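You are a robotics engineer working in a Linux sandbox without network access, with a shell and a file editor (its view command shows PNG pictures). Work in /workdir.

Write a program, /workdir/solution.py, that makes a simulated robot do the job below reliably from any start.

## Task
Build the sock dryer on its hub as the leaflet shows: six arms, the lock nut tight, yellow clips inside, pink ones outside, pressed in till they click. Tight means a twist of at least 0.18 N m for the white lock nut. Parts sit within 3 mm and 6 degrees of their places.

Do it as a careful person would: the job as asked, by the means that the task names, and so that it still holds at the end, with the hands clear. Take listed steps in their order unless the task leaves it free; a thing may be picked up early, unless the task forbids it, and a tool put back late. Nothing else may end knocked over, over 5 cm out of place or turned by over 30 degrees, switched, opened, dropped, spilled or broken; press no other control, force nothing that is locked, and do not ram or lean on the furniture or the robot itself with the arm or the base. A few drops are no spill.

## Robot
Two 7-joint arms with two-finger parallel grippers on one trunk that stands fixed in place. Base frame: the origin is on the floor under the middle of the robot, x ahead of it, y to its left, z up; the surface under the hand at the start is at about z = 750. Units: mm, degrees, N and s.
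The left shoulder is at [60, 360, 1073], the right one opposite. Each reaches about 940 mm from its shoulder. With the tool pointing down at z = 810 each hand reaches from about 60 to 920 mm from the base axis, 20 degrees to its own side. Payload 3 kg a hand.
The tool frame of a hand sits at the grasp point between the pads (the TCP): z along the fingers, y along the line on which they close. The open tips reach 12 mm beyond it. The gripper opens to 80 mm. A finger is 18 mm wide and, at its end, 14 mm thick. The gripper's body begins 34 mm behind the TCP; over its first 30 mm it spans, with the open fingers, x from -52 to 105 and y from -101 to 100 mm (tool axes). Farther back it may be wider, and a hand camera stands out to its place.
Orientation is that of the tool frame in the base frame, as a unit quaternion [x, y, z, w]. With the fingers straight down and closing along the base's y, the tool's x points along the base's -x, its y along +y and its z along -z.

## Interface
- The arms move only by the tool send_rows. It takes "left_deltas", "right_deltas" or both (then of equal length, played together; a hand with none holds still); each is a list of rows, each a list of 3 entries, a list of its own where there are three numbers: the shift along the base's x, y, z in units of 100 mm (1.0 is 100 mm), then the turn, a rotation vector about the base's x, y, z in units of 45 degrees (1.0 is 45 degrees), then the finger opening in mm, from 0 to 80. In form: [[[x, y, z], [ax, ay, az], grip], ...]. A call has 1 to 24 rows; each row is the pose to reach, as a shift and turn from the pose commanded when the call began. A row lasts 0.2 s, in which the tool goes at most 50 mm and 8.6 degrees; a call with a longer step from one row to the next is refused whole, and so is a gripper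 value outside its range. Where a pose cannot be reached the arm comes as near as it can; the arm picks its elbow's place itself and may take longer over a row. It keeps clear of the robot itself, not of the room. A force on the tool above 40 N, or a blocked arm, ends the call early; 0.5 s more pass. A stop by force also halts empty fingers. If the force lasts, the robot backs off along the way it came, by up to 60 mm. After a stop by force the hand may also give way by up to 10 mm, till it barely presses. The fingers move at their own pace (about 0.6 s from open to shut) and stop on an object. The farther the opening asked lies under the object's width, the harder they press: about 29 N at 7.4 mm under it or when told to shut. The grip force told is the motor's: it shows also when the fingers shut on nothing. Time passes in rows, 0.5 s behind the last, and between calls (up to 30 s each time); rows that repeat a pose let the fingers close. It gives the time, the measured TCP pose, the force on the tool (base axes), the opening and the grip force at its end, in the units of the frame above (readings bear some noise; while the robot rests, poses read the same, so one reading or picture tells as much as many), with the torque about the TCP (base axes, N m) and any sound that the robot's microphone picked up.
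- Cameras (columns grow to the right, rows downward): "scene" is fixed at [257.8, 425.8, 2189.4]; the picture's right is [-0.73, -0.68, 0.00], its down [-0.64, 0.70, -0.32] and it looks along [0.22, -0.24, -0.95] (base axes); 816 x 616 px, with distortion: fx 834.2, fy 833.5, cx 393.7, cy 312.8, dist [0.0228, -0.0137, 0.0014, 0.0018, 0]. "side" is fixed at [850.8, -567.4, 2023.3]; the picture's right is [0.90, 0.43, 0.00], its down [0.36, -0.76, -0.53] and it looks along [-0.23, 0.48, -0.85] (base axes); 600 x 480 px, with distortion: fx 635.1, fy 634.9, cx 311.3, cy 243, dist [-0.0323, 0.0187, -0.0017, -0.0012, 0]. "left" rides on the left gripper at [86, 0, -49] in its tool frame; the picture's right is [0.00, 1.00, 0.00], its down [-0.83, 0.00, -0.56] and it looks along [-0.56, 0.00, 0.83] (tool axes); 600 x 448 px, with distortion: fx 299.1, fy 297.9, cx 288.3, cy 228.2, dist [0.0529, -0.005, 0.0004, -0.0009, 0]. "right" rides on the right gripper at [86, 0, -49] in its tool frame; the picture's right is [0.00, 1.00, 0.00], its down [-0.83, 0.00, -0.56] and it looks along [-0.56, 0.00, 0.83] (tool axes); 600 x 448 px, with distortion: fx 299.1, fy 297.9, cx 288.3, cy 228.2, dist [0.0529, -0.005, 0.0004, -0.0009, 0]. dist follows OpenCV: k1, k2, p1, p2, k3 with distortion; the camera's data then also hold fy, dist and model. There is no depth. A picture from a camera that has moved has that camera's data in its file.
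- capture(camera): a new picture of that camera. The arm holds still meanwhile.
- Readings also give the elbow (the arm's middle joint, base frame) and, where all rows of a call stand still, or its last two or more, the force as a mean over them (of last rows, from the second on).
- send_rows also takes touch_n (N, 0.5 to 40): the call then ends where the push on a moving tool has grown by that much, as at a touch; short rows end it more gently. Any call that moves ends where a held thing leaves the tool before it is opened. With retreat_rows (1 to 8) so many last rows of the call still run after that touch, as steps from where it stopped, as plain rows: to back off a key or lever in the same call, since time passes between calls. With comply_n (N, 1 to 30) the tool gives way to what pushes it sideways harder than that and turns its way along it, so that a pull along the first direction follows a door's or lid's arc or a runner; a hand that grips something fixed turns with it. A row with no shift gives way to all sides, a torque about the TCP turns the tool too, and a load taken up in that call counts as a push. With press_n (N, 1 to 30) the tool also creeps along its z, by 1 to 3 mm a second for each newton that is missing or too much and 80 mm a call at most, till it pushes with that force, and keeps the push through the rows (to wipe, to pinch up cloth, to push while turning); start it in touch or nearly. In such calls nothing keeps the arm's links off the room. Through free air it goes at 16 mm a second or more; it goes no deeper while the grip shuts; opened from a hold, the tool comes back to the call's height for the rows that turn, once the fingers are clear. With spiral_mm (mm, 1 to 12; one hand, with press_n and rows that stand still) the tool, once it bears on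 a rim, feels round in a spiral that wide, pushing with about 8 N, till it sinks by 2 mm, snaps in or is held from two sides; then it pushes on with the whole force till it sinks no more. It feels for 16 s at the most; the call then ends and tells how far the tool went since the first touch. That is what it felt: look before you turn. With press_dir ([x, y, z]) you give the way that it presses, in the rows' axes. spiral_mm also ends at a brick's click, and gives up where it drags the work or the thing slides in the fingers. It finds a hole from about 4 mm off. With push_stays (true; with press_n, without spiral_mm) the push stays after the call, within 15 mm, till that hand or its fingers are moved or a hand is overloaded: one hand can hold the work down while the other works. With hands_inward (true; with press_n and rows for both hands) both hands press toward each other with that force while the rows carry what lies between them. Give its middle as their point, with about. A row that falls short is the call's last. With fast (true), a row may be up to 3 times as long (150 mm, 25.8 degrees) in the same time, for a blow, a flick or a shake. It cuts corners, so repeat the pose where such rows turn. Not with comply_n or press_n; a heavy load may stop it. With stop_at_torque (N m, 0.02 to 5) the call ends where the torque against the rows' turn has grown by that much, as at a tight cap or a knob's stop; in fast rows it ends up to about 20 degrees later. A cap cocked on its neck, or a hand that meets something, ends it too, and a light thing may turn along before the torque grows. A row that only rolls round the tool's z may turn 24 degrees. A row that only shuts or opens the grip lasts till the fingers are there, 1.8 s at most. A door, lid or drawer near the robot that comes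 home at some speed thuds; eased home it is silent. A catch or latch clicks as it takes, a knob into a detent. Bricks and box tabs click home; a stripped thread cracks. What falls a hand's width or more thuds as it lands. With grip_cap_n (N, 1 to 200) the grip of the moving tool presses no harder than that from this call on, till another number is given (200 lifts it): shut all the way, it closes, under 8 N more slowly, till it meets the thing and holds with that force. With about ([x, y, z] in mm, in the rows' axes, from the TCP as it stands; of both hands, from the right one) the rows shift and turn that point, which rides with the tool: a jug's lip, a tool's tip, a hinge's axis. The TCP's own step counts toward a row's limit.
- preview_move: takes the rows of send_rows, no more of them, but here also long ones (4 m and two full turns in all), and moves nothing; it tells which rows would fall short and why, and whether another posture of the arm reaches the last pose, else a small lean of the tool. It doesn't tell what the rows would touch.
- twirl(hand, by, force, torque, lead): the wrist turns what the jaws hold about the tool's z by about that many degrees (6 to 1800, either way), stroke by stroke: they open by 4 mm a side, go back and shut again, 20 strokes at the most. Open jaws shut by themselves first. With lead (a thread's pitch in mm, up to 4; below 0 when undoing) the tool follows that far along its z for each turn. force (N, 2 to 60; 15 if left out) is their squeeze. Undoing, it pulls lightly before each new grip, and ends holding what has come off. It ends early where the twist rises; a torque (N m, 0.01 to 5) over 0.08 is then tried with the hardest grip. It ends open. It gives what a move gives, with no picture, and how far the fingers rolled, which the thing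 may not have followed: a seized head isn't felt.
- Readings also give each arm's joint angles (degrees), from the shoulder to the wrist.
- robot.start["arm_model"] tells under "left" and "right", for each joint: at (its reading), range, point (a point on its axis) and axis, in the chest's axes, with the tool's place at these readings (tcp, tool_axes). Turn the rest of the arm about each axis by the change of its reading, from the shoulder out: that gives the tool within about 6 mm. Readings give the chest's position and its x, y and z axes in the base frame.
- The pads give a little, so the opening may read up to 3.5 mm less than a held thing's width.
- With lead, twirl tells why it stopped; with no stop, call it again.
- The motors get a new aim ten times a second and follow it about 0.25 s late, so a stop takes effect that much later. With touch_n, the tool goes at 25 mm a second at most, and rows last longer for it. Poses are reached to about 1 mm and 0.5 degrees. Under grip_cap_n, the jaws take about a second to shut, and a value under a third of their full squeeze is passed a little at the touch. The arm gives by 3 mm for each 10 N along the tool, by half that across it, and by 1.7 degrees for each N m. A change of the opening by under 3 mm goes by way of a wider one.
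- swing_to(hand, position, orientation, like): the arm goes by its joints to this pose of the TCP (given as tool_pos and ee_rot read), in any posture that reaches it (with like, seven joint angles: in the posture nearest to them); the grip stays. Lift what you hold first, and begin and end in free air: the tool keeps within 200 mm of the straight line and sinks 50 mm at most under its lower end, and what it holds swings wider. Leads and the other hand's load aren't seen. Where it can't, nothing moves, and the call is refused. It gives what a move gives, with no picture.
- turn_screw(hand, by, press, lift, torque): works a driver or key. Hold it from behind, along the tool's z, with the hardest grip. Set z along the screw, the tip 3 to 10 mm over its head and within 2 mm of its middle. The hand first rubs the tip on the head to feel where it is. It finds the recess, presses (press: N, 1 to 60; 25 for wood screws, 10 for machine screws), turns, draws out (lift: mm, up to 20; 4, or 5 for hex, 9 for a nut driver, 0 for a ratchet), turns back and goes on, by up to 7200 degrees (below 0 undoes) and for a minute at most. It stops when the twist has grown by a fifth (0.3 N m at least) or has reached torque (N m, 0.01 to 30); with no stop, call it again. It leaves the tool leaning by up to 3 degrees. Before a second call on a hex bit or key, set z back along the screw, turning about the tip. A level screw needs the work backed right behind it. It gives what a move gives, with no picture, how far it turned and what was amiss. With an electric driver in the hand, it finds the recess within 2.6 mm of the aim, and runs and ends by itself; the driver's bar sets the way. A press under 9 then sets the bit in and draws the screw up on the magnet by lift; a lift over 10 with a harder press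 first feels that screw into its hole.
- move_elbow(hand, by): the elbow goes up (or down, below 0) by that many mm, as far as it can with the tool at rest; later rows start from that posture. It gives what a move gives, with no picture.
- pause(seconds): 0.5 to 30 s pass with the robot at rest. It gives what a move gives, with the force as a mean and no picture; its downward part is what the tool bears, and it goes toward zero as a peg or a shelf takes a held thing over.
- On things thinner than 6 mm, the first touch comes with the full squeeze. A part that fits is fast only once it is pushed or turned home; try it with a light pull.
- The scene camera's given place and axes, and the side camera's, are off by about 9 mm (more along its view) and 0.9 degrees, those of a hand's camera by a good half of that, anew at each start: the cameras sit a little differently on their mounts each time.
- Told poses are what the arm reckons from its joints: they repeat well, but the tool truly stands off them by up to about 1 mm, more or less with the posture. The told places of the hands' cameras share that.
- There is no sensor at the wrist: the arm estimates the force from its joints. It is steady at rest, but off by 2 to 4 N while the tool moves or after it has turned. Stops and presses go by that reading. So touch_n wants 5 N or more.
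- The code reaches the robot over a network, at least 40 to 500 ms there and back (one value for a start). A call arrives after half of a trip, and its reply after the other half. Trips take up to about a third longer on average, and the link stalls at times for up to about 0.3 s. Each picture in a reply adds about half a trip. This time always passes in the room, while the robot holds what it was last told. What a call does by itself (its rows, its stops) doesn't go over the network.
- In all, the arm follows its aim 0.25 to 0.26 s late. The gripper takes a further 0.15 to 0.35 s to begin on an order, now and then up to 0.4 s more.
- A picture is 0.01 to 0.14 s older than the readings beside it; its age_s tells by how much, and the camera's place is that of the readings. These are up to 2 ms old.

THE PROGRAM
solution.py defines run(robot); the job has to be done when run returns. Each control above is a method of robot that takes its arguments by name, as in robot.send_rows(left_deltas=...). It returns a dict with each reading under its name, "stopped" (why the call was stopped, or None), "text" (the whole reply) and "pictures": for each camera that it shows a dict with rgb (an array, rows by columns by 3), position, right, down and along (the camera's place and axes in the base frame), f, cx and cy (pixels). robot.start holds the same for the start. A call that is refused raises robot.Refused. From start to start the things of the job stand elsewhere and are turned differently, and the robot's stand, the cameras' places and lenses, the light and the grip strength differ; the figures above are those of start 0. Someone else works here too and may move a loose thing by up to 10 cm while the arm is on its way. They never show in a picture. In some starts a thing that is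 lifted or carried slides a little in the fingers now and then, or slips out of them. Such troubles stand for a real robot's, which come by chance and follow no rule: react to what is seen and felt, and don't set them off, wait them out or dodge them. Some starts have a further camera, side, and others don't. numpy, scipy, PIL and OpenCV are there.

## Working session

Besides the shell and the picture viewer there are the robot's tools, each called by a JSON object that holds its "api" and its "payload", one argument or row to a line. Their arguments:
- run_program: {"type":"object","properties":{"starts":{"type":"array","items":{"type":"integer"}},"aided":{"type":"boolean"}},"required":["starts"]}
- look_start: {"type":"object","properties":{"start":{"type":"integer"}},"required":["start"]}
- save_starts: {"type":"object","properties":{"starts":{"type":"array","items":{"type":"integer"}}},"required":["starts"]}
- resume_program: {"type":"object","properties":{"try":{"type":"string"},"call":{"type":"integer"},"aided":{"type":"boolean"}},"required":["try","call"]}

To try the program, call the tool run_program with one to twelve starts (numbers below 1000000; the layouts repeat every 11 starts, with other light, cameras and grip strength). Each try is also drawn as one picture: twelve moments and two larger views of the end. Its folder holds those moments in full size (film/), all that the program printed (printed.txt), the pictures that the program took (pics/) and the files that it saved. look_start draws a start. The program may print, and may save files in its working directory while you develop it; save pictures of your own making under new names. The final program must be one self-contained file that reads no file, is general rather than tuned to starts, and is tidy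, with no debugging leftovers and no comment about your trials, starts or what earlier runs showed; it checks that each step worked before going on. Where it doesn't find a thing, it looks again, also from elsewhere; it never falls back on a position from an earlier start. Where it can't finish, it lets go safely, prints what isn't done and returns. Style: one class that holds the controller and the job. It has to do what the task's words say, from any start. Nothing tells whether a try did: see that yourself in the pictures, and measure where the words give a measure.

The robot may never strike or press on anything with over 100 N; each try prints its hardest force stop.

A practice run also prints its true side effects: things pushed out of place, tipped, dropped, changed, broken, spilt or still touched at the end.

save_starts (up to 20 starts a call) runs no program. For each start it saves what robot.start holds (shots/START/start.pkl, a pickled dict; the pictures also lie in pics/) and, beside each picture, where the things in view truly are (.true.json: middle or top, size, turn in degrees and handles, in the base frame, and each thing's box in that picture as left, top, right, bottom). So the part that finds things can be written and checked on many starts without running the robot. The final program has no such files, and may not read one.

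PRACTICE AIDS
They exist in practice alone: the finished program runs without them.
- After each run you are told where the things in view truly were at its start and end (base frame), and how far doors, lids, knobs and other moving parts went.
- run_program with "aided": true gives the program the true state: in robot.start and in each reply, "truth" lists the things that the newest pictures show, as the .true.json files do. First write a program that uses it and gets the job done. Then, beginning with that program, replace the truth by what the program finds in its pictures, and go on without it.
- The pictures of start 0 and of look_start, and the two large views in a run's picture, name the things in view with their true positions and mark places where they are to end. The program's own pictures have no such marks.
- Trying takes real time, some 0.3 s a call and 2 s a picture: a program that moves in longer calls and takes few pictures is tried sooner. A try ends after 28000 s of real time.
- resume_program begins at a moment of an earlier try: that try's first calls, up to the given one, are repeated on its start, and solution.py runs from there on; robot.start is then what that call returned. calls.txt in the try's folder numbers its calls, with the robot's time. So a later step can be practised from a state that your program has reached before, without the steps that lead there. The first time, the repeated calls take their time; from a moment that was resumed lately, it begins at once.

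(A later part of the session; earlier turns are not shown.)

View /workdir/runs/054_start146/film.png

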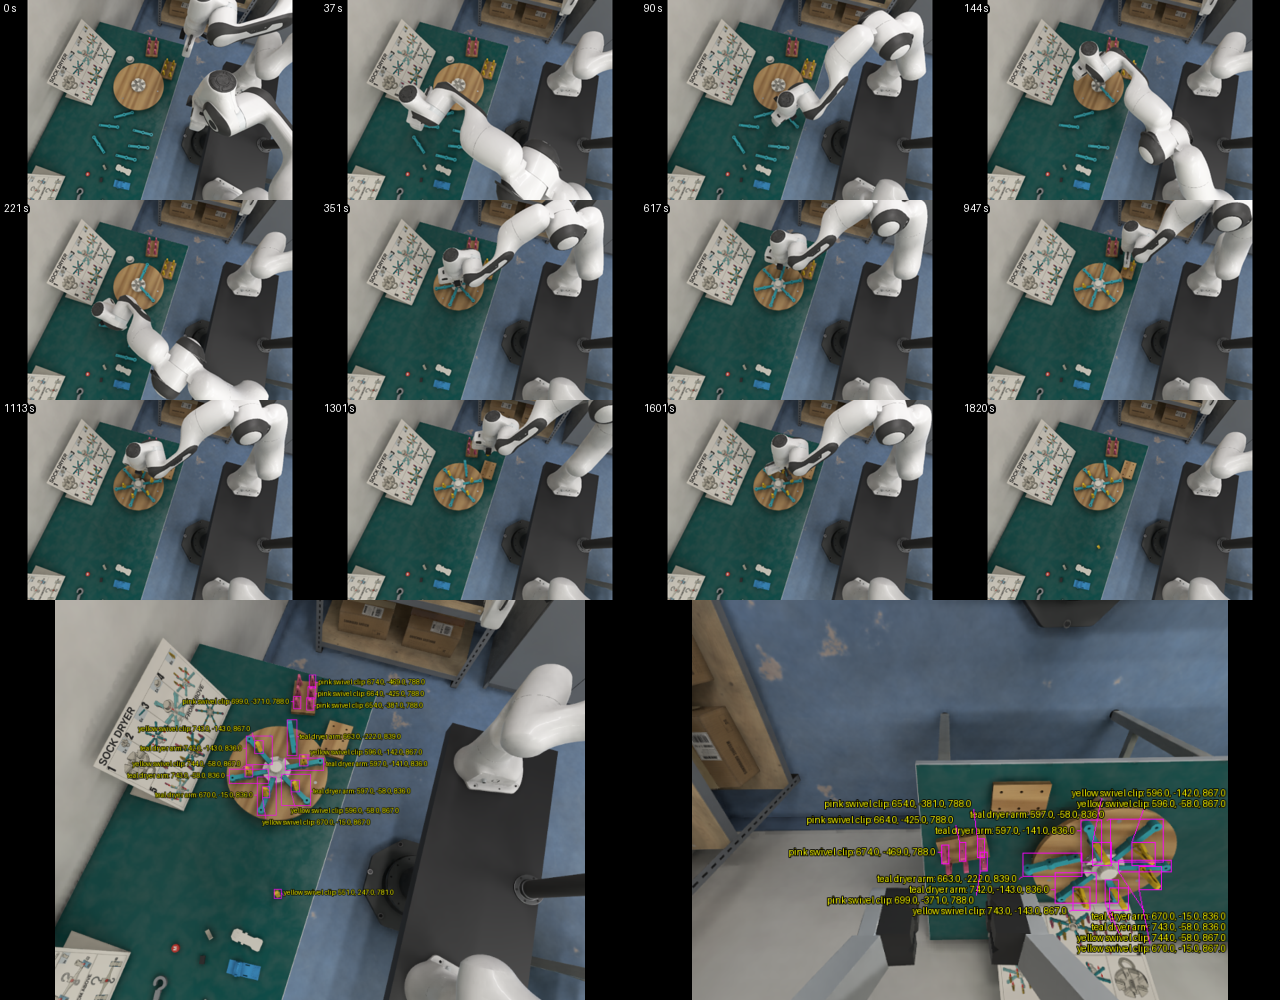

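```bash
cd /workdir; sed -n 1,620p src/e_job.py
```

```text
# ---------------------------------------------------------------- the controller and the job

class SockDryerJob:
    """Drives the two hands, keeps track of the parts and builds the dryer.

    A step that does not work out raises RuntimeError; the job then frees the hands and plans anew."""

    def __init__(self, robot):
        self.robot, self.reading, self.heard = robot, robot.start, ""
        self.jig = self.hub = self.leaflet = None
        self.hands, self.parts, self.leads, self.mishaps = [], [], [], []
        self.rack_holes, self.bare_spots = [], []
        self.seats, self.stage, self.corrections = make_seats(), KINDS["arm"], 0
        self.surveyed = self.tight = False
        for name, side in HANDS.items():
            hand = SimpleNamespace(name=name, chain=make_chain(robot.start, name), grip=80.0, load=None, casts=[],
                                   rest=shift(270, 460 * side, FREE_Z + 160) @ DOWN, parked=False, idle=np.zeros(3),
                                   offset=np.zeros(3), bias=np.zeros(3), mount=np.eye(4), calibrated=False,
                                   stuck=False, stops=0)
            hand.aim = self.tool(hand)
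            hand.camera = inverse(hand.aim) @ make_shot(robot.start["pictures"][name]).told
            self.hands.append(hand)

    # ------------------------------------------------------------ moving

    def call(self, control, **arguments):
        try:
            self.reading = getattr(self.robot, control)(**arguments)
        except self.robot.Refused as refusal:
            raise RuntimeError(f"{control} was refused: {refusal}") from refusal
        self.heard += str(self.reading.get("heard", ""))

    def tool(self, hand):
        pose = shift(*self.reading[hand.name + "_tool_pos"] + hand.offset)
        pose[:3, :3] = Rotation.from_quat(self.reading[hand.name + "_ee_rot"]).as_matrix()
        return pose

    def force(self, hand):
        return np.array(self.reading[hand.name + "_ft_force"])

    def opening(self, hand):
        return self.reading[hand.name + "_opening"]

    def joints(self, hand):
        return np.array(self.reading[hand.name + "_joint angles"])

    def move(self, hand, *steps, pace=45.0, **options):
        """Plays steps, each a pose to go straight to or an opening. Tells whether it got to the end."""
        rows, pose, grip = [], hand.aim, hand.grip
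        for step in steps:
            if np.ndim(step):
                rows += [(between(pose, step, share), grip) for share in shares(*gap(pose, step), pace)]
                pose = step
            else:
                grip = float(step)
                rows.append((pose, grip))
        for first in range(0, len(rows), 24):
            deltas = [[((pose - hand.aim)[:3, 3] / 100).tolist(),
                       (to_vector(pose @ inverse(hand.aim))[3:] / 45).tolist(), grip]
                      for pose, grip in rows[first:first + 24]]
            self.call("send_rows", **{hand.name + "_deltas": deltas}, **options)
            hand.aim, hand.grip = rows[first:first + 24][-1]
            if self.reading["stopped"] or "out of reach" in self.reading["text"]:
                self.take_stock(hand)
                return False
        return True

    def set_fingers(self, hand, opening):
        """Opens or shuts the fingers, which may begin late, and waits for them."""
        for _ in range(4):
            squeezing = self.reading[hand.name + "_finger_force"] > 15
            if abs(self.opening(hand) - opening) > 2 and not (squeezing and opening == 0):
                self.move(hand, opening)

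    def take_stock(self, hand):
        """Takes the hand as it now stands for the start of the next rows."""
        hand.aim = self.tool(hand)
        squeezing = self.reading[hand.name + "_finger_force"] > 5
        hand.grip = 0.0 if squeezing else float(np.clip(self.opening(hand), 0, 80))

    def way_to(self, hand, target):
        """Poses along the lowest way that is clear; it is higher the more often the hand has just been stopped."""
        nearby, ends = self.nearby(hand, target), (hand.aim, target)
        goal = self.joints(hand) if nearby else postures(hand.chain, [target], 0)[0][0]
        cloud, width = self.obstacles(), max(hand.grip, self.opening(hand))
        lowest = min(hand.aim[2, 3], target[2, 3])
        if hand.load and not nearby:
            lowest = max(lowest, self.carrying_height(hand.load))
        for height in np.arange(min(lowest + 50 * hand.stops, FREE_Z), FREE_Z + 20, 15):
            path = route(hand.chain, *(raised_to(pose, height) for pose in ends), self.joints(hand), goal)
            if self.leaflet is None or all(self.room(pose, width, cloud, hand.load) > 16 for pose in path):
                break
        # Past the stand's edge the way is plumb, even where the arm's reach draws the rest of it aside.
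        up, down = (raised_to(pose, min(height, TABLE_Z + JIG_HEIGHT + 50)) for pose in ends)
        first = [up] * int(np.abs(up - path[0])[:2, 3].max() > 1) + [path[0]] if height > hand.aim[2, 3] else []
        return first + path[1:] + [down] * int(np.abs(down - path[-1])[:2, 3].max() > 1) + [target]

    @staticmethod
    def nearby(hand, target):
        """Whether the arm gets to a pose with hardly a change of posture."""
        return np.all(np.abs(target - hand.aim)[:3, 3] < (50, 50, 130)) and gap(hand.aim, target)[1] < 30

    def carrying_height(self, part):
        """How high the tool has to be for its load to clear the hub even if it swings down between the pads."""
        return self.jig[2, 3] + STUD_TOP + np.linalg.norm(apply(part.hold, part.kind.shape.cloud), axis=1).max()

    def travel(self, hand, target, grip=None):
        """Goes to a pose, the other hand out of the way unless it holds a part."""
        if target is not hand.rest:
            self.park(*(other for other in self.hands if other is not hand and not other.load))
        if self.tangled(hand) and not self.nearby(hand, target):
            self.untangle(hand)
        hand.parked, hand.grip = False, hand.grip if grip is None else float(grip)
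        path = [hand.aim] + self.way_to(hand, target)
        arrived = self.move(hand, *path[1:])
        self.check_load(hand)
        if not arrived and max(gap(hand.aim, target)) > 3:
            stopped = self.reading["stopped"]
            self.mishaps.append((hand.name, target))
            hand.stuck, hand.stops = not stopped, hand.stops + bool(stopped)
            passed = path[:max(1, np.argmin([sum(gap(hand.aim, pose)) for pose in path]))]
            if self.move(hand, *passed[:-4:-1], touch_n=12) and hand.load:
                self.see_load(hand, self.snap(hand))
            raise RuntimeError(f"the {hand.name} hand did not get through: {stopped or 'out of reach'}")
        hand.stops = 0
        self.raise_elbow(hand)

    def tangled(self, hand):
        """Whether the arm has got stuck, or its elbow or wrist has flipped out of the posture that plans take."""
        joints = self.joints(hand)
        return hand.stuck or abs(joints[2]) > 100 or abs(joints[4]) > 150 or joints[5] < 0

    def untangle(self, hand):
        """Goes straight up, and from there by the joints to the rest pose."""
        self.log("untangle", hand.name, self.joints(hand))  #DEV
        self.move(hand, within_reach(hand.chain, raised_to(hand.aim, FREE_Z + 60)))
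        hand.stuck = False
        if hand.aim[2, 3] > FREE_Z - 40:
            with suppress(RuntimeError):
                self.call("swing_to", hand=hand.name, position=(hand.rest[:3, 3] - hand.offset).tolist(),
                          orientation=Rotation.from_matrix(hand.rest[:3, :3]).as_quat().tolist(),
                          like=postures(hand.chain, [hand.rest], 0)[0][0].tolist())
            self.take_stock(hand)
        self.log("  now", self.joints(hand), hand.aim[:3, 3])  #DEV

    def raise_elbow(self, hand):
        """Undoes the sideways drift of the elbow, which the plans take to be up."""
        joints = np.vstack([postures(hand.chain, [hand.aim], 0)[0], self.joints(hand)])
        best, elbow = forward(hand.chain, joints)[2][:, 3]
        if np.linalg.norm(best - elbow) > 120 and best[2] > elbow[2] + 30 and not self.tangled(hand):
            self.log("elbow", hand.name, joints.round().tolist(), best - elbow)  #DEV
            self.call("move_elbow", hand=hand.name, by=float(best[2] - elbow[2]))

    def park(self, *hands):
        for hand in hands:
            if not hand.parked:
                self.travel(hand, hand.rest)
                if self.tangled(hand):
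                    self.untangle(hand)
                hand.parked = True

    def check_load(self, hand):
        """Notices from the fingers that what they held is gone."""
        part = hand.load
        if part and self.opening(hand) < part.grasp.site.width - 8:
            hand.load = None
            self.forget(part, (part.pose + hand.aim)[:3, 3] / 2, hand.aim[:3, 3])
            raise RuntimeError(f"the {part.kind.name} slipped out of the {hand.name} hand")

    # ------------------------------------------------------------ keeping clear

    def obstacles(self, *but):
        """Points all over the stand, the leaflet, the parts and the tops of the racks."""
        clouds, left_out = [np.zeros((1, 3))], {id(part) for part in but}
        if self.leaflet is not None:
            clouds += [apply(self.jig, JIG.cloud), apply(self.jig, LEGS.cloud), apply(self.leaflet, LEAFLET.cloud)]
        parts = [part for part in self.parts if id(part) not in left_out and part.hold is None]
        clouds += [apply(part.pose, part.kind.shape.cloud) for part in parts]
        holes = self.rack_holes + [part.pose for part in parts if racked(part)]
        return np.vstack(clouds + [apply(pose, patch(20, 0, 8)) for pose in holes])

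    def headroom(self, points):
        """How far each point lies off the bench, the stand's top and the leaflet."""
        x, y, z = np.moveaxis(apply(inverse(self.jig), points), -1, 0)
        out, faces = np.hypot(x, y) - JIG_RADIUS, LEAFLET.planes[0]
        leaflet = (apply(inverse(self.leaflet), points) @ faces[:, :3].T + faces[:, 3]).max(-1)
        return np.min([z + JIG_HEIGHT, np.max([out, z, -JIG_THICKNESS - z], 0), leaflet - 5], 0)

    def room(self, pose, opening, cloud, load=None):
        """How near the hand at this pose, or its load, comes to anything; 30 stands for far."""
        least = 30.0
        bodies = [(pose, hand_boxes(opening))] + ([(pose @ load.hold, load.kind.shape.boxes)] if load else [])
        for frame, boxes in bodies:
            local = (cloud - frame[:3, 3]) @ frame[:3, :3]
            near = np.all((local > boxes.min((0, 1)) - 20) & (local < boxes.max((0, 1)) + 20), 1)
            over = self.headroom(apply(frame, box_points(boxes))).min(1)
            if frame is pose:
                over[:6] += 8  # fingertips are meant to come close to what a part lies on
            least = min(least, box_distance(local[near], boxes), over.min())
        return least

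    def failures(self, hand, poses):
        """How often the hand has failed at each of these poses, at the stop before it or above it.

        A failure of either hand with only the fingers placed alike counts a little less."""
        counts, stages = np.zeros(len(poses)), np.array([poses, stop_before(poses)])
        for name, pose in self.mishaps:
            unlike = np.abs(stages - pose) * [1, 1, 1, 0.01]
            fingers = (unlike[0, :, :, 3].max(1) < 0.06) & (np.abs(poses[:, :3, 1] @ pose[:3, 1]) > 0.97)
            unlike[0, :, 2, 3] /= 8
            counts += np.maximum((name == hand.name) * (unlike.max((2, 3)).min(0) < 0.15), 0.75 * fingers)
        return counts

    def effort(self, hand, poses, ways, openings, cloud, spare=1.0):
        """What it costs to come in to each pose along its way (infinite if it cannot be done), and the joints."""
        joints, reached = postures(hand.chain, poses, spare)
        centres = limb_centres(hand.chain, joints)
        limbs = np.minimum(cKDTree(cloud).query(centres, distance_upper_bound=100)[0], self.headroom(centres)).min(1)
        other = self.hands[hand is self.hands[0]]
        ends = np.concatenate([centres[:, :1], np.array(poses)[:, None, :3, 3]], 1)
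        apart = np.min([np.linalg.norm((ends - point)[..., :2], axis=2).min(1)
                        for point in (other.rest[:3, 3], other.chain.points[0])], 0)
        costs = (0.4 * np.maximum(65 - joints[:, 3], 0) + 0.3 * np.maximum(np.abs(joints[:, 4]) - 50, 0)
                 + 0.3 * np.maximum(np.abs(joints[:, 6] + 35) - 100, 0) + np.maximum(LIMB_RADIUS + 15 - limbs, 0)
                 + 0.2 * np.maximum(400 - apart, 0))
        costs[~reached | (limbs < LIMB_RADIUS) | (apart < 310)] = np.inf
        failures = self.failures(hand, np.array(poses))
        costs += np.where(failures < 3, 45 * failures, np.inf)
        for k in np.flatnonzero(np.isfinite(costs)):
            offsets = list(np.linspace(np.zeros(3), ways[k], 1 + int(np.linalg.norm(ways[k]) / 12)))
            offsets += [ways[k] + (0, 0, up) for up in (18, 36, 54) if poses[k][2, 3] + up < self.jig[2, 3] + 20]
            room = 30.0
            while offsets and room >= 2 * spare:
                room = min(room, self.room(shift(*offsets.pop(0)) @ poses[k], openings[k], cloud))
            costs[k] += 4 * max(8 - room, 0) if room >= 2 * spare else np.inf
        return costs, joints

    # ------------------------------------------------------------ looking

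    def snap(self, hand):
        """A picture from the hand at rest in free air; its camera's pose also tells the tool's best."""
        shot = make_shot(self.robot.capture(camera=hand.name)["pictures"][hand.name])
        self.place_shot(hand, shot)
        on_wood = False
        if hand.calibrated:
            hand.aim = shot.tool
            shot.stand, shot.leaflet = shadow(shot, STAND, self.jig), shadow(shot, LEAFLET, self.leaflet)
            on_wood = cv2.erode(shot.stand, np.ones((9, 9), np.uint8)) > 0
        hand.casts.append(colour_cast(shot))
        add_masks(shot, [np.median(each[np.isfinite(each)]) if np.isfinite(each).any() else 0.0
                         for each in np.transpose(hand.casts)], on_wood)
        fingers = SimpleNamespace(solids=box_points(hand_boxes(self.opening(hand) + 4)[:6]))
        shot.hidden = shot.fingers = silhouette(shot, fingers, shot.tool, 2 if hand.calibrated else 25)
        return shot

    @staticmethod
    def place_shot(hand, shot):
        told = shift(*hand.offset - hand.bias) @ shot.told
        shot.pose, shot.tool = told @ hand.mount, told @ inverse(hand.camera)

    def views(self, hand, point, distance, pitches=(-20, 0, 15), rolls=(0,)):
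        """Costs, joints and tool poses of the views of a point that the hand can take, the best first."""
        ahead = shift(*-apply(hand.camera, (0, 0, distance)))
        leans = list(product(range(0, 360, 30), pitches, rolls))
        poses = [shift(*point) @ turn("z", yaw) @ DOWN @ turn("y", pitch) @ turn("x", roll) @ ahead
< truncated lines 268-374 >
...ne with a picture; the target has to pass a stricter check."""
        eye = shot.pose[:3, 3]
        for part in sorted(self.loose(), key=lambda part: np.linalg.norm(part.pose[:3, 3] - eye)):
            kind, middle = part.kind, apply(part.pose, part.kind.middle)
            distance = np.linalg.norm(middle - eye)
            grazing = angle_between(eye - middle, (0, 0, 1)) > 70 and part is not target
            if distance > SIGHT or grazing or angle_between(middle - eye, shot.pose[:3, 2]) > 50:
                continue
            self.cover(shot, kind.shape, part.pose, part)
            in_view, coloured, _ = coverage(shot, kind.shape, part.pose, kind.colour)
            nearer = part is target or distance < 1.15 * part.seen_from
            if in_view < 0.6 or (coloured > 0.75 and not nearer):
                continue
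            guesses = [part.pose] if part.astray else [part.pose @ turn("z", yaw) for yaw in kind.yaws]
            pose, score = max(refit([shot], kind, guesses, FLAT), refit([shot], kind, [part.pose], FLAT, coarse=()),
                              key=lambda found: found[1])
            if score < 0.55 or gap(pose, part.pose)[0] > 5: self.log("   again", kind.name, to_vector(pose).round(), "score", score, "view", in_view, "col", coloured, "d", round(distance), "moved", np.array(gap(pose, part.pose)))  #DEV
            strict = part is target and not (part.astray and coloured > 0.85)
            if score > 0.5:
                part.pose, part.seen_from = pose, distance
            elif strict or coloured < 0.4 or (nearer and score < 0.35 and not part.astray):
                self.forget(part)
        for kind in KINDS.values():
            if self.missing(kind):
                self.discover(shot, kind)

    def unexplained(self, shot, kind, but=None):
        """The pixels in a kind's colour that no known thing accounts for."""
        known = shot.fingers | (shot.leaflet > shot.stand)
        if kind.colour == "white":
            known |= silhouette(shot, HUB, self.hub, 3)
        for part in self.parts:
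            if part.kind is kind and part is not but:
                known |= silhouette(shot, kind.shape, part.pose, 3)
        return (shot.masks[kind.colour] > known).astype(np.uint8)

    def discover(self, shot, kind):
        """Adds the parts of a kind that the picture shows upright on the bench or in a rack."""
        unexplained = self.unexplained(shot, kind)

        def fresh(pose, share):
            middle = apply(pose, kind.middle)
            if (angle_between(shot.pose[:3, 3] - middle, (0, 0, 1)) > 62
                    or cv2.mean(unexplained, silhouette(shot, kind.shape, pose))[0] < 0.6 * share
                    or any(np.linalg.norm(apply(part.pose, part.kind.middle) - middle) < 14 for part in self.parts)):
                return False
            self.cover(shot, kind.shape, pose)
            return self.missing(kind) and coverage(shot, kind.shape, pose, kind.colour)[0] > share

        def accept(pose):
            if fresh(pose, 0.65):
                distance = np.linalg.norm(pose[:3, 3] - shot.pose[:3, 3])
                self.add(kind, pose, distance)
                unexplained[silhouette(shot, kind.shape, pose, 1) > 0] = 0
                self.log("   found", kind.name, to_vector(pose).round(), "d", round(distance))  #DEV

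        doubtful = []
        shot.hidden = shot.fingers | shot.stand | shot.leaflet
        for guesses in list(guess_poses(shot, kind, unexplained & (1 - shot.hidden))):
            if fresh(guesses[0], 0.5):
                pose, score = refit([shot], kind, guesses, FLAT)
                if score > 0.7:
                    accept(pose)
                elif score > 0.58:
                    doubtful.append((pose, score))
        for pose, _ in sorted(doubtful, key=lambda find: -find[1]):
            accept(pose)

    def sightings(self, shot, kind):
        """Places on the bench or the stand where an unexplained patch has the colour and size of a part."""
        mask = cv2.morphologyEx(self.unexplained(shot, kind), cv2.MORPH_OPEN, np.ones((4, 4), np.uint8))
        _, labels, stats, centres = cv2.connectedComponentsWithStats(mask)
        for label in 1 + np.argsort(-stats[1:, 4]):
            floor = TABLE_Z + JIG_HEIGHT * (shot.stand[labels == label].mean() > 0.5)
            point = ground(shot, [centres[label]], floor + 12)[0]
            distance = np.linalg.norm(point - shot.pose[:3, 3])
            if distance < SIGHT and 130 < stats[label, 4] * (distance / shot.focal[0]) ** 2 < 7000:
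                near, far = (cv2.dilate(np.uint8(labels == label), np.ones((size, size), np.uint8)) for size in (9, 21))
                if cv2.mean(shot.masks["mat"] + shot.masks["wood"], far - near)[0] > 0.35:
                    yield point

    def examine(self, kind, point, known=None):
        """Views a spot from three sides. Returns the pose of the part there, however it lies, or None."""
        shots, evidence = [], []
        while len(shots) < 3 and (shot := self.look(point, (190, 260), shots)):
            for seat in self.seats:
                if seat.kind is KINDS["arm"] and seat.part and np.linalg.norm(seat.part.pose[:3, 3] - point) < 90:
                    self.see_mounted(shot, seat)
            self.cover(shot, kind.shape, shift(*point) @ kind.lies[1] @ shift(*np.negative(kind.middle)), known)
            ruled_out = (shot.masks[kind.colour] + shot.hidden == 0).astype(np.float32)
            signs = cv2.dilate(self.unexplained(shot, kind, known) - ruled_out, np.ones((5, 5), np.uint8))
            evidence.append(cv2.GaussianBlur(signs, (0, 0), 3))
            shots.append(shot)
        if len(shots) < 2:
            return None

        def judge(guess):
            for each in shots:
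                self.cover(each, kind.shape, guess, known)
            fitted, merit = refit(shots, kind, [guess], LOOSE, coarse=(20, 12, 8, 4))
            points = apply(fitted, kind.shape.cloud)
            sunk = points[:, 2].min() < self.floor(np.r_[points.mean(0)[:2], points[:, 2].max()]) - 4
            return fitted, 0.0 if sunk else merit

        guesses = [*guess_lies(shots, evidence, kind, point)] + ([known.pose] if known else [])
        fits = []
        for _ in range(3):
            fits += [judge(guess) for guess in guesses]
            pose, score = max(fits, key=lambda found: found[1])
            guesses = look_alikes(kind, pose)
        self.log("EXAMINED", kind.name, point.round(), to_vector(pose), "score", max(f[1] for f in fits[:16]), score)  #DEV
        return pose if score > 0.5 else None

    def look(self, point, distances=(340,), earlier=()):
        """A picture of a point from a side not yet tried, with nothing large in the way; or None."""
        out = point[:2] - self.jig[:2, 3]
        by_stand = point - np.r_[unit(out) * max(np.linalg.norm(out) - JIG_RADIUS - 8, 0), -8]

        def drawback(hand, pose):
            eye = (pose @ hand.camera)[:3, 3]
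            screens = [blocked(shape, apply(inverse(frame), eye), apply(inverse(frame), [end]), reach)[0]
                       for shape, frame, end, reach in ((STAND, self.jig, point if earlier else by_stand, 1.0),
                                                        (LEAFLET, self.leaflet, point, 0.8))]
            alike = [max(55 - angle_between(eye - point, shot.pose[:3, 3] - point), 0) for shot in earlier]
            return 300 * sum(screens) + 2 * sum(alike) + 0.3 * np.linalg.norm(eye - point)

        views = [(cost + drawback(hand, pose), hand, pose) for hand, distance in product(self.hands, distances)
                 if hand.calibrated for cost, _, pose in self.views(hand, point, distance)]
        if not views:
            return None
        _, hand, pose = min(views, key=lambda view: view[0])
        self.mishaps.append((hand.name, pose))
        self.travel(hand, pose, 80)
        return self.snap(hand)

    def around(self, radius, angles):
        return [self.jig[:3, 3] + apply(turn("z", angle), (radius, 0, -JIG_HEIGHT)) for angle in angles]

    def search(self):
        """Looks about till every part is known: where one was lost, then all round the stand."""
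        places = self.leads + self.around(270, (-155, -110, -65, -20, 20, 65, 110, 155)) + [self.jig[:3, 3]]
        places += self.around(470, (125, 95, 65, -65, -95, -125)) * self.surveyed
        visited, examined = [], []
        for place in places:
            if not any(self.missing(kind) for kind in KINDS.values()):
                break
            if any(np.linalg.norm(place - other) < 80 for other in visited) or not (shot := self.look(place)):
                continue
            visited.append(place)
            self.log("look", place.round(), [self.missing(kind) for kind in KINDS.values()])  #DEV
            self.notice(shot)
            for kind in KINDS.values():
                for point in self.sightings(shot, kind) if self.surveyed else ():
                    if self.missing(kind) and all(np.linalg.norm(point - other) > 35 for other in examined):
                        examined.append(point)
                        if (pose := self.examine(kind, point)) is not None:
                            self.add(kind, pose, 0, astray=True)
        self.leads = []

    # ------------------------------------------------------------ planning

    def way_out(self, part, grasp, others):
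        """Shifts that take a gripped part off its support, out from under the stand's edge and up; or None."""
        kind, held = part.kind, grasp.pose @ grasp.hold
        others = others[others[:, 2] > support(part) + 2]
        if grasp.twist and box_distance(apply(inverse(held), others), kind.shape.boxes) < (-3 if part.astray else 2):
            return None
        rise = np.array([0, 0, 4.0 + PEG_LENGTH * (support(part) > TABLE_Z + 5)])
        points = (apply(held, kind.shape.cloud) - self.jig[:3, 3]) * [1, 1, 0]

        def under(offset):
            return (held[2, 3] < self.jig[2, 3] - JIG_THICKNESS
                    and np.linalg.norm((points + offset)[:, :2], axis=1).min() < JIG_RADIUS + 6)

        if not under(rise) and not under(grasp.way):
            return [rise, grasp.way]
        load = SimpleNamespace(kind=kind, hold=grasp.hold)
        for angle in (0, 25, -25, 50, -50, 75, -75):
            steps = np.outer(np.arange(5, 160, 5), apply(turn("z", angle), unit(points.mean(0))))
            aside = next((step for step in steps if not under(step) and not under(step + grasp.way)), None)
            if aside is not None and all(
                    self.room(shift(*offset) @ grasp.pose, grasp.site.width, others, carried) > 0.5 for offset, carried
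                    in ((rise + aside / 2, None), (rise + aside, load), (grasp.way + aside, None))):
                return [rise, rise + aside, grasp.way + aside]
        return None

    def picks(self, part, choice, seating=True):
        """The grasps of a part that a hand can make, each with its hand and cost, the cheapest first."""
        options = [grasp for grasp in grasps(part.kind, part.pose, support(part), choice)
                   if grasp.seats or not seating]
        others = self.obstacles(part)
        cloud, picks = np.vstack([others, apply(part.pose, part.kind.shape.cloud)]), []
        for hand in self.hands if options else []:
            poses, ways, openings = zip(*[(each.pose, each.way, each.opening) for each in options])
            for cost, angles, grasp in zip(*self.effort(hand, poses, ways, openings, cloud, choice.spare), options):
                out = self.way_out(part, grasp, others) if np.isfinite(cost) else None
                if out:
                    picks.append(SimpleNamespace(hand=hand, part=part, grasp=grasp, wrist=angles[6], out=out,
                                                 cost=cost + grasp.cost + 8 * hand.parked + 20 * (len(out) - 2)))
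        return sorted(picks, key=lambda pick: pick.cost)

    def carries(self, picks, goals, spare=1.0):
        """Every way to bring a part from one of its picks to one of the goals, the cheapest first."""
        plans, cloud = [], self.obstacles(*(pick.part for pick in picks))
        for hand in self.hands:
            options, index, poses, openings, spots = [], {}, [], [], []
            for pick, goal in product([pick for pick in picks if pick.hand is hand], goals):
                for yaw in goal.kind.alike:
                    pose = goal.pose @ turn("z", yaw) @ inverse(pick.grasp.hold)
                    if pose[2, 2] < -0.6:
                        number = index.setdefault(tuple((pose * [25, 25, 25, 0.5]).round().ravel()), len(poses))
                        options.append((pick, goal, yaw, number))
                        if number == len(poses):
                            poses.append(pose)
                            openings.append(pick.grasp.site.width + 12)
                            spots.append(goal.pose[:3, 3])
            if poses:
                ways = np.tile([0, 0, 30.0], (len(poses), 1))
                costs, joints = self.effort(hand, poses, ways, openings, cloud, spare)
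                eyes = (shift(z=goals[0].kind.hover) @ poses @ hand.camera)[:, :3, 3]
                sight = cKDTree(cloud).query(np.linspace(spots, eyes, 24)[8:], distance_upper_bound=9)[0].min(0)
                costs += 25 * (sight < 5)
                plans += [SimpleNamespace(pick=pick, goal=goal, yaw=yaw, effort=costs[number] + pick.grasp.cost,
                                          cost=pick.cost + costs[number] + goal.cost
                                          + 0.03 * abs(joints[number, 6] - pick.wrist))
                          for pick, goal, yaw, number in options if np.isfinite(costs[number])]
        return sorted(plans, key=lambda plan: plan.cost)

    def rests(self, kind, seats):
        """Free places where a part can be set down, to be gripped anew and mounted from there."""
        if kind.stands:
            poses = self.rack_holes
        else:
            poses = [self.jig @ turn("z", angle) @ shift(120) @ turn("z", yaw)
                     for angle, yaw in product(range(30, 360, 60), kind.yaws)]
        others = np.vstack([apply(part.pose, part.kind.shape.cloud) for part in self.parts])
        for pose in poses:
            if box_distance(apply(inverse(pose), others), kind.shape.boxes) > 6:
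                onward = self.carries(self.picks(SimpleNamespace(kind=kind, pose=pose), PLAIN), seats)
                if onward:
                    yield SimpleNamespace(kind=kind, pose=pose, final=False, cost=onward[0].cost + DETOUR)

    def plan(self, kind, parts, choice=USUAL):
        """Which of these parts to move next: straight to a seat, the hardest seat first, or else to a rest."""
        seats, table = self.open_seats(kind), []
        for part in parts:
            direct = self.carries(self.picks(part, PLAIN), seats)
```

```bash
cd /workdir; sed -n 620,1228p src/e_job.py | head -330
```

```text
            direct = self.carries(self.picks(part, PLAIN), seats)
            if not direct or direct[0].cost > DETOUR / 2:
                direct = self.carries(self.picks(part, choice)[:40], seats, choice.spare) or direct
            table.append([next((plan for plan in direct if plan.goal is seat), None) for seat in seats])
        pairs = zip(*linear_sum_assignment([[plan.cost if plan else 400 for plan in row] for row in table]))
        plans = [table[row][column] for row, column in pairs if table[row][column]]
        easy = [plan for plan in plans if plan.cost < 1.5 * DETOUR]
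        if easy:
            return min(easy, key=lambda plan: plan.cost - 2 * plan.effort)
        rests = list(self.rests(kind, seats))
        for part in parts:
            plans += self.carries(self.picks(part, choice, seating=False)[:30], rests, choice.spare)[:1]
        if plans:
            return min(plans, key=lambda plan: plan.cost)
        return None

    def meetings(self, giver):
        """The picks by which the other hand can take over a load, each with the part's pose at the meeting."""
        part, taker, cloud = giver.load, self.hands[giver is self.hands[0]], self.obstacles()
        leans = np.array([MEETING @ turn("z", yaw) @ turn("x", roll) @ turn("y", pitch)
                          for yaw, roll, pitch in product((-25, 0, 25), (-20, 0, 20), range(0, 360, 20))])
        options = takeovers(part.kind, part.hold, part.grasp.site.width)
        for grasp in sorted(options, key=lambda grasp: grasp.cost)[:10]:
            tools = inverse(part.hold), grasp.pose
            facing, across = np.eye(4), HANDS[giver.name] * unit((tools[1] - tools[0])[:3, 2])
            facing[:3, :3] = np.linalg.svd([across])[2][[1, 1, 2]]
            facing[:2, :3] = np.cross(across, facing[2, :3]), across
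            poses, costs = leans @ facing @ shift(*-grasp.pose[:3, 3]), grasp.cost + 2 * DETOUR
            for hand, tool in zip((giver, taker), poses @ np.array(tools)[:, None]):
                effort, joints = self.effort(hand, tool, np.zeros((len(tool), 3)), [50] * len(tool), cloud)
                costs = costs + effort + 40 * (1 + tool[:, 2, 2]) ** 2
            best = np.argmin(costs)
            if np.isfinite(costs[best]):
                yield SimpleNamespace(hand=taker, part=part, grasp=grasp, wrist=joints[best, 6], cost=costs[best],
                                      meeting=poses[best])

    def shoves(self, part, blind):
        """Pushes that bring a part to where it can be gripped or, if blind, just a little toward the open.

        Each is a cost, a hand, the first and the last tool pose, and the outcome."""
        kind, before = part.kind, part.pose
        others, cloud = self.obstacles(part), self.obstacles()

        def drawback(after):
            if blind:
                spot = apply(after, kind.middle)
                offsets = np.vstack([self.jig[:3, 3], others[others[:, 2] > support(part) + 2]]) - spot
                distances = np.linalg.norm(offsets[:, :2], axis=1)
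                return 100 * (self.floor(spot) < support(part) - 40) - distances[0] - distances.min()
            if box_distance(apply(inverse(after), others), kind.shape.boxes) < 5:
                return np.inf
            part.pose = after
            onward = self.picks(part, USUAL, seating=False)
            part.pose = before
            return onward[0].cost if onward else np.inf

        for touch, direction in (pokes if blind else pushes)(kind, before, support(part)):
            tools = pushing(touch, direction)
            starts, shut = shift(*-6 * direction) @ tools, np.zeros(len(tools))
            ways = (stop_before(tools) - tools)[:, :3, 3]
            firsts = [self.effort(hand, starts, ways, shut, cloud, TIGHT.spare)[0] for hand in self.hands]
            for length in ((36,) if blind else (30, 60, 100)) if np.isfinite(firsts).any() else ():
                after, ends = pushed(kind, before, touch, length * direction), shift(*length * direction) @ tools
                clear = [k for k in np.flatnonzero(np.isfinite(firsts).any(0)) if self.room(ends[k], 0, others) > 0]
                cost = drawback(after) + length / 3 if clear else np.inf
                for hand, first in zip(self.hands, firsts):
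                    for k in sorted((k for k in clear if np.isfinite(first[k] + cost)), key=first.item)[:25]:
                        paths = [ways[k], -length * direction]
                        last = self.effort(hand, [ends[k]] * 2, paths, shut, others, TIGHT.spare)[0].max()
                        yield first[k] + last + cost, hand, starts[k], ends[k], after

    def seat_pose(self, seat):
        pose = (seat.base.part.pose if seat.base else self.hub) @ seat.local
        return swung(pose, -NUT_DRAG) if seat.kind is KINDS["arm"] else pose

    def open_seats(self, kind):
        seats = [seat for seat in self.seats if seat.kind is kind and not seat.part]
        for seat in seats:
            seat.pose = self.seat_pose(seat)
        return seats

    # ------------------------------------------------------------ watching the work

    def see_hub(self, shot):
        """Follows the hub, which has some play in its stand."""
        self.cover(shot, HUB, self.hub)
        in_view = coverage(shot, HUB, self.hub, "white")[0]
        pose, agreement = max((fit([shot], HUB, self.hub @ turn("z", yaw), self.hub, SNUG, coarse=coarse)
                               for yaw in (-1, 0, 1) for coarse in ((), (8, 5))), key=lambda found: found[1])
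        self.log("  hub", to_vector(inverse(self.jig) @ pose)[[0, 1, 5]], "score", agreement, "view", in_view)  #DEV
        if in_view > 0.2 and agreement > 0.55 and max(gap(pose, self.jig)) < 3.5:
            self.hub = pose

    def see_mounted(self, shot, seat):
        """Follows a mounted arm with its clips, or a mounted clip; notices if it is gone."""
        part, kind = seat.part, seat.kind
        self.cover(shot, kind.shape, part.pose, part)
        if seat.base:
            pose, score = refit([shot], kind, [part.pose], SNUG, coarse=(5,))
        else:
            guesses = [swung(self.hub @ seat.local, angle) for angle in (0, -2, 2)] + [part.pose]
            pose, score = refit([shot], kind, guesses, SNUG, guesses[0] @ shift(PIN_RADIUS - ARM_RADIUS), coarse=())
        in_view, coloured, _ = coverage(shot, kind.shape, pose, kind.colour)
        self.log("  seen", kind.name, to_vector(inverse(self.hub @ seat.local if not seat.base else self.seat_pose(seat)) @ pose)[[0, 1, 2, 5]], "score", score, "view", in_view, "col", coloured)  #DEV
        gone = coloured < 0.15 if seat.base else coloured < 0.8 and score < 0.4 and not self.tight
        if in_view > 0.6 and (gone or not self.tight and perched(shot, pose)):
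            self.forget(part)
            raise RuntimeError(f"the {kind.name} does not sit in its place")
        if in_view > 0.15 and score > 0.5:
            for other in self.seats:
                if other.base is seat and other.part:
                    other.part.pose = pose @ inverse(part.pose) @ other.part.pose
            part.pose = pose

    def see_nut(self, shot, nut):
        """Finds how high the nut is on the stud. Tells whether it is seen there."""
        self.cover(shot, NUT, nut.pose, nut)
        pose = self.hub
        for changes in ([shift(z=z) for z in np.arange(ARM_TOP, STUD_TOP + 1, 1.5)],
                        [shift(x, y) for x, y in ((0, 0), (1, 0), (-1, 0), (0, 1), (0, -1))]):
            pose, agreement = max((fit([shot], NUT, guess, guess, (0.5, 0.5, 3, 1, 1, 0.01))
                                   for guess in pose @ changes), key=lambda found: found[1])
        self.log("  nut", to_vector(inverse(self.hub) @ pose), "score", agreement)  #DEV
        if agreement > 0.5:
            nut.pose = pose
        return agreement > 0.5

    def see_loose(self, hand, part, planned):
        """Checks a loose part from close by; returns a tool pose planned for it, moved along with it."""
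        kind, before = part.kind, part.pose
        self.notice(self.snap(hand), part)
        part.pose = min((part.pose @ turn("z", yaw) for yaw in kind.alike), key=lambda pose: gap(pose, before)[1])
        if kind is KINDS["nut"]:
            part.pose[:3, :3] = before[:3, :3]
        pose = part.pose @ inverse(before) @ planned
        self.log("  hover", to_vector(inverse(planned) @ pose), "d", part.seen_from, "known", any(other is part for other in self.parts))  #DEV
        if not any(other is part for other in self.parts) or np.any(np.array(gap(pose, planned)) > (6, 10)):
            raise RuntimeError(f"the {kind.name} is not where it was seen")
        return pose

    def see_load(self, hand, shot):
        """Finds how the part truly sits between the fingers: as gripped, slid a little, or swung round."""
        part, frame = hand.load, shot.tool @ PAD
        kind, held = part.kind, inverse(PAD) @ part.hold
        self.cover(shot, kind.shape, frame @ held, part)
        spread = (2, 0.3, 2, 0.3, 4, 8 if part.grasp.site.play else 0.3)
        slides = [shift(z=-6), shift(z=6), shift(-6), shift(6), turn("y", -10), turn("y", 10)]
        slides += [shift(*-drop * frame[2, :3] * [1, 0, 1]) for drop in (0.6 * SLIDE, SLIDE)]
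        slides += [turn("z", angle) for angle in (-12, 12) if part.grasp.site.play]
        outward = unit(apply(held, kind.middle) * [1, 0, 1])
        swings = [turn("y", angle) @ shift(*out * outward) for angle, out in product(range(0, 360, 15), (0, SLIDE / 2))]
        vivid = kind.colour != "white"  # white round the nut may be the hub or the leaflet

        def best(guesses, coarse=()):
            fits = [refit([shot], kind, [guess], spread, frame, coarse) for guess in guesses]
            merits = [score - vivid * coverage(shot, kind.shape, pose, kind.colour)[2] for pose, score in fits]
            return max(merits), *fits[np.argmax(merits)]

        merit, pose, score = best([frame @ held])
        first = merit  #DEV
        for changes, enough, margin in ((slides, 0.8, 0.04 if vivid else 0.1), (swings, 0.45, 0.5)):
            if score < enough:
                rough = best([frame @ change @ held for change in changes], (16, 8, 4))[1]
                foot = shift(*(rough - frame)[:3, 3]) @ frame
                found = best([foot @ turn("y", angle) @ inverse(foot) @ rough for angle in (-4, 0, 4)])
                if changes is swings: self.log("  SWUNG?", to_vector(inverse(frame) @ found[1] @ inverse(held)), found[0], found[2], "against", merit, score)  #DEV
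                if found[0] > merit + margin:
                    merit, pose, score = found
        self.log("  load", to_vector(inverse(frame) @ pose @ inverse(held)), "score", score, "merit", first, merit)  #DEV
        if score > 0.45:
            part.hold = inverse(shot.tool) @ pose
        part.pose = shot.tool @ part.hold

    def see_goal(self, shot, goal):
        """Where the picture shows a goal: a seat moves with the hub or the arm that it is on."""
        if not goal.final:
            return goal.pose
        if goal.base:
            self.see_mounted(shot, goal.base)
        else:
            self.see_hub(shot)
        return self.seat_pose(goal)

    def inspect(self):
        """Looks the work over from above, and notices any part that has left its seat."""
        views = [(cost, hand, pose) for hand in self.hands
                 for cost, _, pose in self.views(hand, apply(self.jig, (0, 0, ARM_TOP)), 290, (20, 30))]
        if not views:
            raise RuntimeError("the work cannot be seen from above")
        _, hand, pose = min(views, key=lambda view: view[0])
        self.travel(hand, pose, 80)
        shot = self.snap(hand)
        self.see_hub(shot)
        self.hub = self.hub @ turn("z", slot_yaw(shot, self.hub @ shift(z=ARM_TOP), (34, 36, 38, 40)))
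        self.log("  yaw", to_vector(inverse(self.jig) @ self.hub)[5])  #DEV
        for seat in self.seats:
            if seat.part and seat.kind is not KINDS["nut"]:
                self.see_mounted(shot, seat)
                if not self.tight and abs((inverse(self.hub @ seat.local) @ seat.part.pose)[0, 3]) > 1.8:
                    self.forget(seat.part)
                    raise RuntimeError("an arm is off its pin")

    def strays(self, hub):
        """The arms' seats, and how far the outer hole of each arm stands aside of its place on a hub at this pose."""
        seats = [seat for seat in self.seats if seat.kind is KINDS["arm"]]
        return seats, np.array([apply(inverse(hub @ seat.local) @ seat.part.pose, (HOLE_AT["pink"], 0, 0))[1]
                                for seat in seats])

    def crooked(self, limit):
        """The seats whose arms have swung aside on their pins, the worst first."""
        seats, strays = self.strays(self.hub)
        return [seats[k] for k in np.argsort(-np.abs(strays)) if abs(strays[k]) > limit]

    # ------------------------------------------------------------ handling the parts

    def grip(self, hand, grasp, pose, touch=9):
        """Comes in by touch to the pose of a grasp and shuts the fingers."""
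        if not self.move(hand, pose @ shift(z=-24), pose, pose, 0, pace=10, touch_n=touch + grasp.twist / 5):
            self.withdraw(hand, grasp, pose, "the fingers met something on their way in")
        self.set_fingers(hand, 0)
        self.log("  grip", self.opening(hand), self.reading[hand.name + "_finger_force"], self.force(hand), to_vector(inverse(pose) @ self.tool(hand)))  #DEV

    def check_grip(self, hand, grasp, pose):
        """Gives up a grasp unless the fingers have stopped at the part's width."""
        if not -4.5 < self.opening(hand) - grasp.site.width < 3:
            self.withdraw(hand, grasp, pose, "a part was not gripped as planned")

    def withdraw(self, hand, grasp, pose, reason=None):
        """Opens and leaves a grasp by the way it came; with a reason, because the grasp failed."""
        self.set_fingers(hand, grasp.opening)
        self.move(hand, stop_before(pose), pace=18)
        if reason:
            self.mishaps.append((hand.name, pose))
            raise RuntimeError(reason)

    def pick_up(self, pick):
        """Checks the part from close by, grips and lifts it."""
        hand, part, grasp = pick.hand, pick.part, pick.grasp
        self.log("PICK", part.kind.name, hand.name, to_vector(part.pose).round(), "site", grasp.site.point, grasp.site.axis.round(1), "lean", round(angle_between(grasp.pose[:3, 2], (0, 0, -1))), "twist", round(grasp.twist), "cost", round(pick.cost))  #DEV
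        self.travel(hand, stop_before(grasp.pose), grasp.opening)
        pose = self.see_loose(hand, part, grasp.pose)
        self.grip(hand, grasp, pose)
        out = [shift(*offset) @ pose for offset in pick.out]
        if grasp.twist and len(out) > 2:
            self.mishaps.append((hand.name, pose))
            self.move(hand, *out[:-1], pace=10)
            pose, out = out[-2], out[-1:]
        self.check_grip(hand, grasp, pose)
        if racked(part):
            self.rack_holes.append(part.pose)
        elif support(part) < TABLE_Z + 3 and not part.astray:
            self.bare_spots.append(apply(part.pose, part.kind.middle))
        hand.load, part.hold, part.grasp = part, grasp.hold, grasp
        self.move(hand, *out, pace=15)
        self.check_load(hand)

    def hand_over(self, giver, pick):
        """Passes the load to the other hand, which grips it from another side."""
        taker, part, grasp = pick.hand, pick.part, pick.grasp
        self.log("HAND OVER", part.kind.name, "to", taker.name, "site", grasp.site.point, grasp.site.axis.round(1), "lean", round(angle_between(grasp.pose[:3, 2], (0, 0, -1))), "cost", round(grasp.cost), round(pick.cost), (pick.meeting @ inverse(part.hold))[:3, 2], (pick.meeting @ grasp.pose)[:3, 2])  #DEV
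        self.park(taker)
        self.travel(giver, pick.meeting @ inverse(part.hold))
        self.see_load(giver, self.snap(giver))
        pose = part.pose @ grasp.pose
        if np.any(np.array(gap(pose, pick.meeting @ grasp.pose)) > (7, 8)):
            raise RuntimeError(f"the {part.kind.name} sits in the fingers otherwise than planned")
        self.travel(taker, pose @ shift(z=-110), grasp.opening)
        self.move(taker, pose @ APPROACH, pace=25)
        self.snap(taker)  #DEV
        self.grip(taker, grasp, pose, touch=14)
        self.check_grip(taker, grasp, pose)
        self.set_fingers(giver, part.grasp.site.width + 14)
        giver.load, taker.load, part.hold, part.grasp = None, part, grasp.hold, grasp
        self.move(giver, giver.aim @ shift(z=-90), pace=20)
        self.check_load(taker)

    @staticmethod
    def mountable(part):
        """Whether a part can be mounted as it is held; the nut has to lie on the axis that the wrist turns about."""
        centred = part.hold[2, 2] < -0.9985 and abs(apply(part.hold, (0, 0, 15))[0]) < 2
        return part.grasp.seats and (centred or part.kind is not KINDS["nut"])

    def put_down(self, hand, goal, yaw):
        """Carries the load over its goal, lines the two up by eye and lowers it till it sits."""
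        part, tries, self.heard = hand.load, 0, ""
        above, place = shift(z=part.kind.hover), goal.pose @ turn("z", yaw)
        planned = target = place @ inverse(part.hold)
        for higher in [max(SLIDE, self.carrying_height(part) - (above @ target)[2, 3])] + [0] * 6:
            self.travel(hand, shift(z=higher) @ above @ target)
            shot, hand.idle = self.snap(hand), self.force(hand)
            self.see_load(hand, shot)
            place = self.see_goal(shot, goal) @ turn("z", yaw)
            target = place @ inverse(part.hold)
            askew = goal.final and not self.mountable(part)
            if askew or np.any(np.array(gap(target, planned)) > (8, 6)):
                self.mishaps += [(hand.name, planned)] * askew
                raise RuntimeError(f"the {part.kind.name} sits in the fingers otherwise than planned")
            if np.any(np.array(gap(above @ target, hand.aim)) > (4, 3)):
                continue
            if self.insert(hand, above @ target, target, goal):
                part.pose = place
                return
            self.move(hand, shift(z=5) @ hand.aim, above @ target, pace=8)
            self.check_load(hand)
            tries += 1
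            if tries == 3:
                break
        self.mishaps.append((hand.name, target))
        raise RuntimeError(f"the {part.kind.name} did not go into its place")

    def insert(self, hand, start, target, goal):
        """Lowers the load by touch, feeling for the hole if it lands on the rim. True if it went home."""
        def height():
            self.check_load(hand)
            self.log("  insert", (self.tool(hand) - target)[:3, 3], "F", self.force(hand) - hand.idle, self.heard)  #DEV
            return self.tool(hand)[2, 3] - target[2, 3]

        def press(**options):
            self.move(hand, hand.aim, hand.aim, hand.aim, press_dir=[0, 0, -1], **options)
            self.take_stock(hand)
            return height()

        if goal.final and goal.kind is KINDS["nut"]:
            self.move(hand, start, shift(z=-10) @ target, pace=2, touch_n=6)
            return -5 < height() < 2
        self.move(hand, start, shift(z=-3 if goal.final else -0.5) @ target, pace=2.5, touch_n=11)
        leeway = 2.2 if goal.kind.stands else 1.4
        high = height() > leeway
        if high and (goal.final or goal.kind.stands) and "snap" not in self.heard:
            high = press(press_n=12, spiral_mm=4) > leeway
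```

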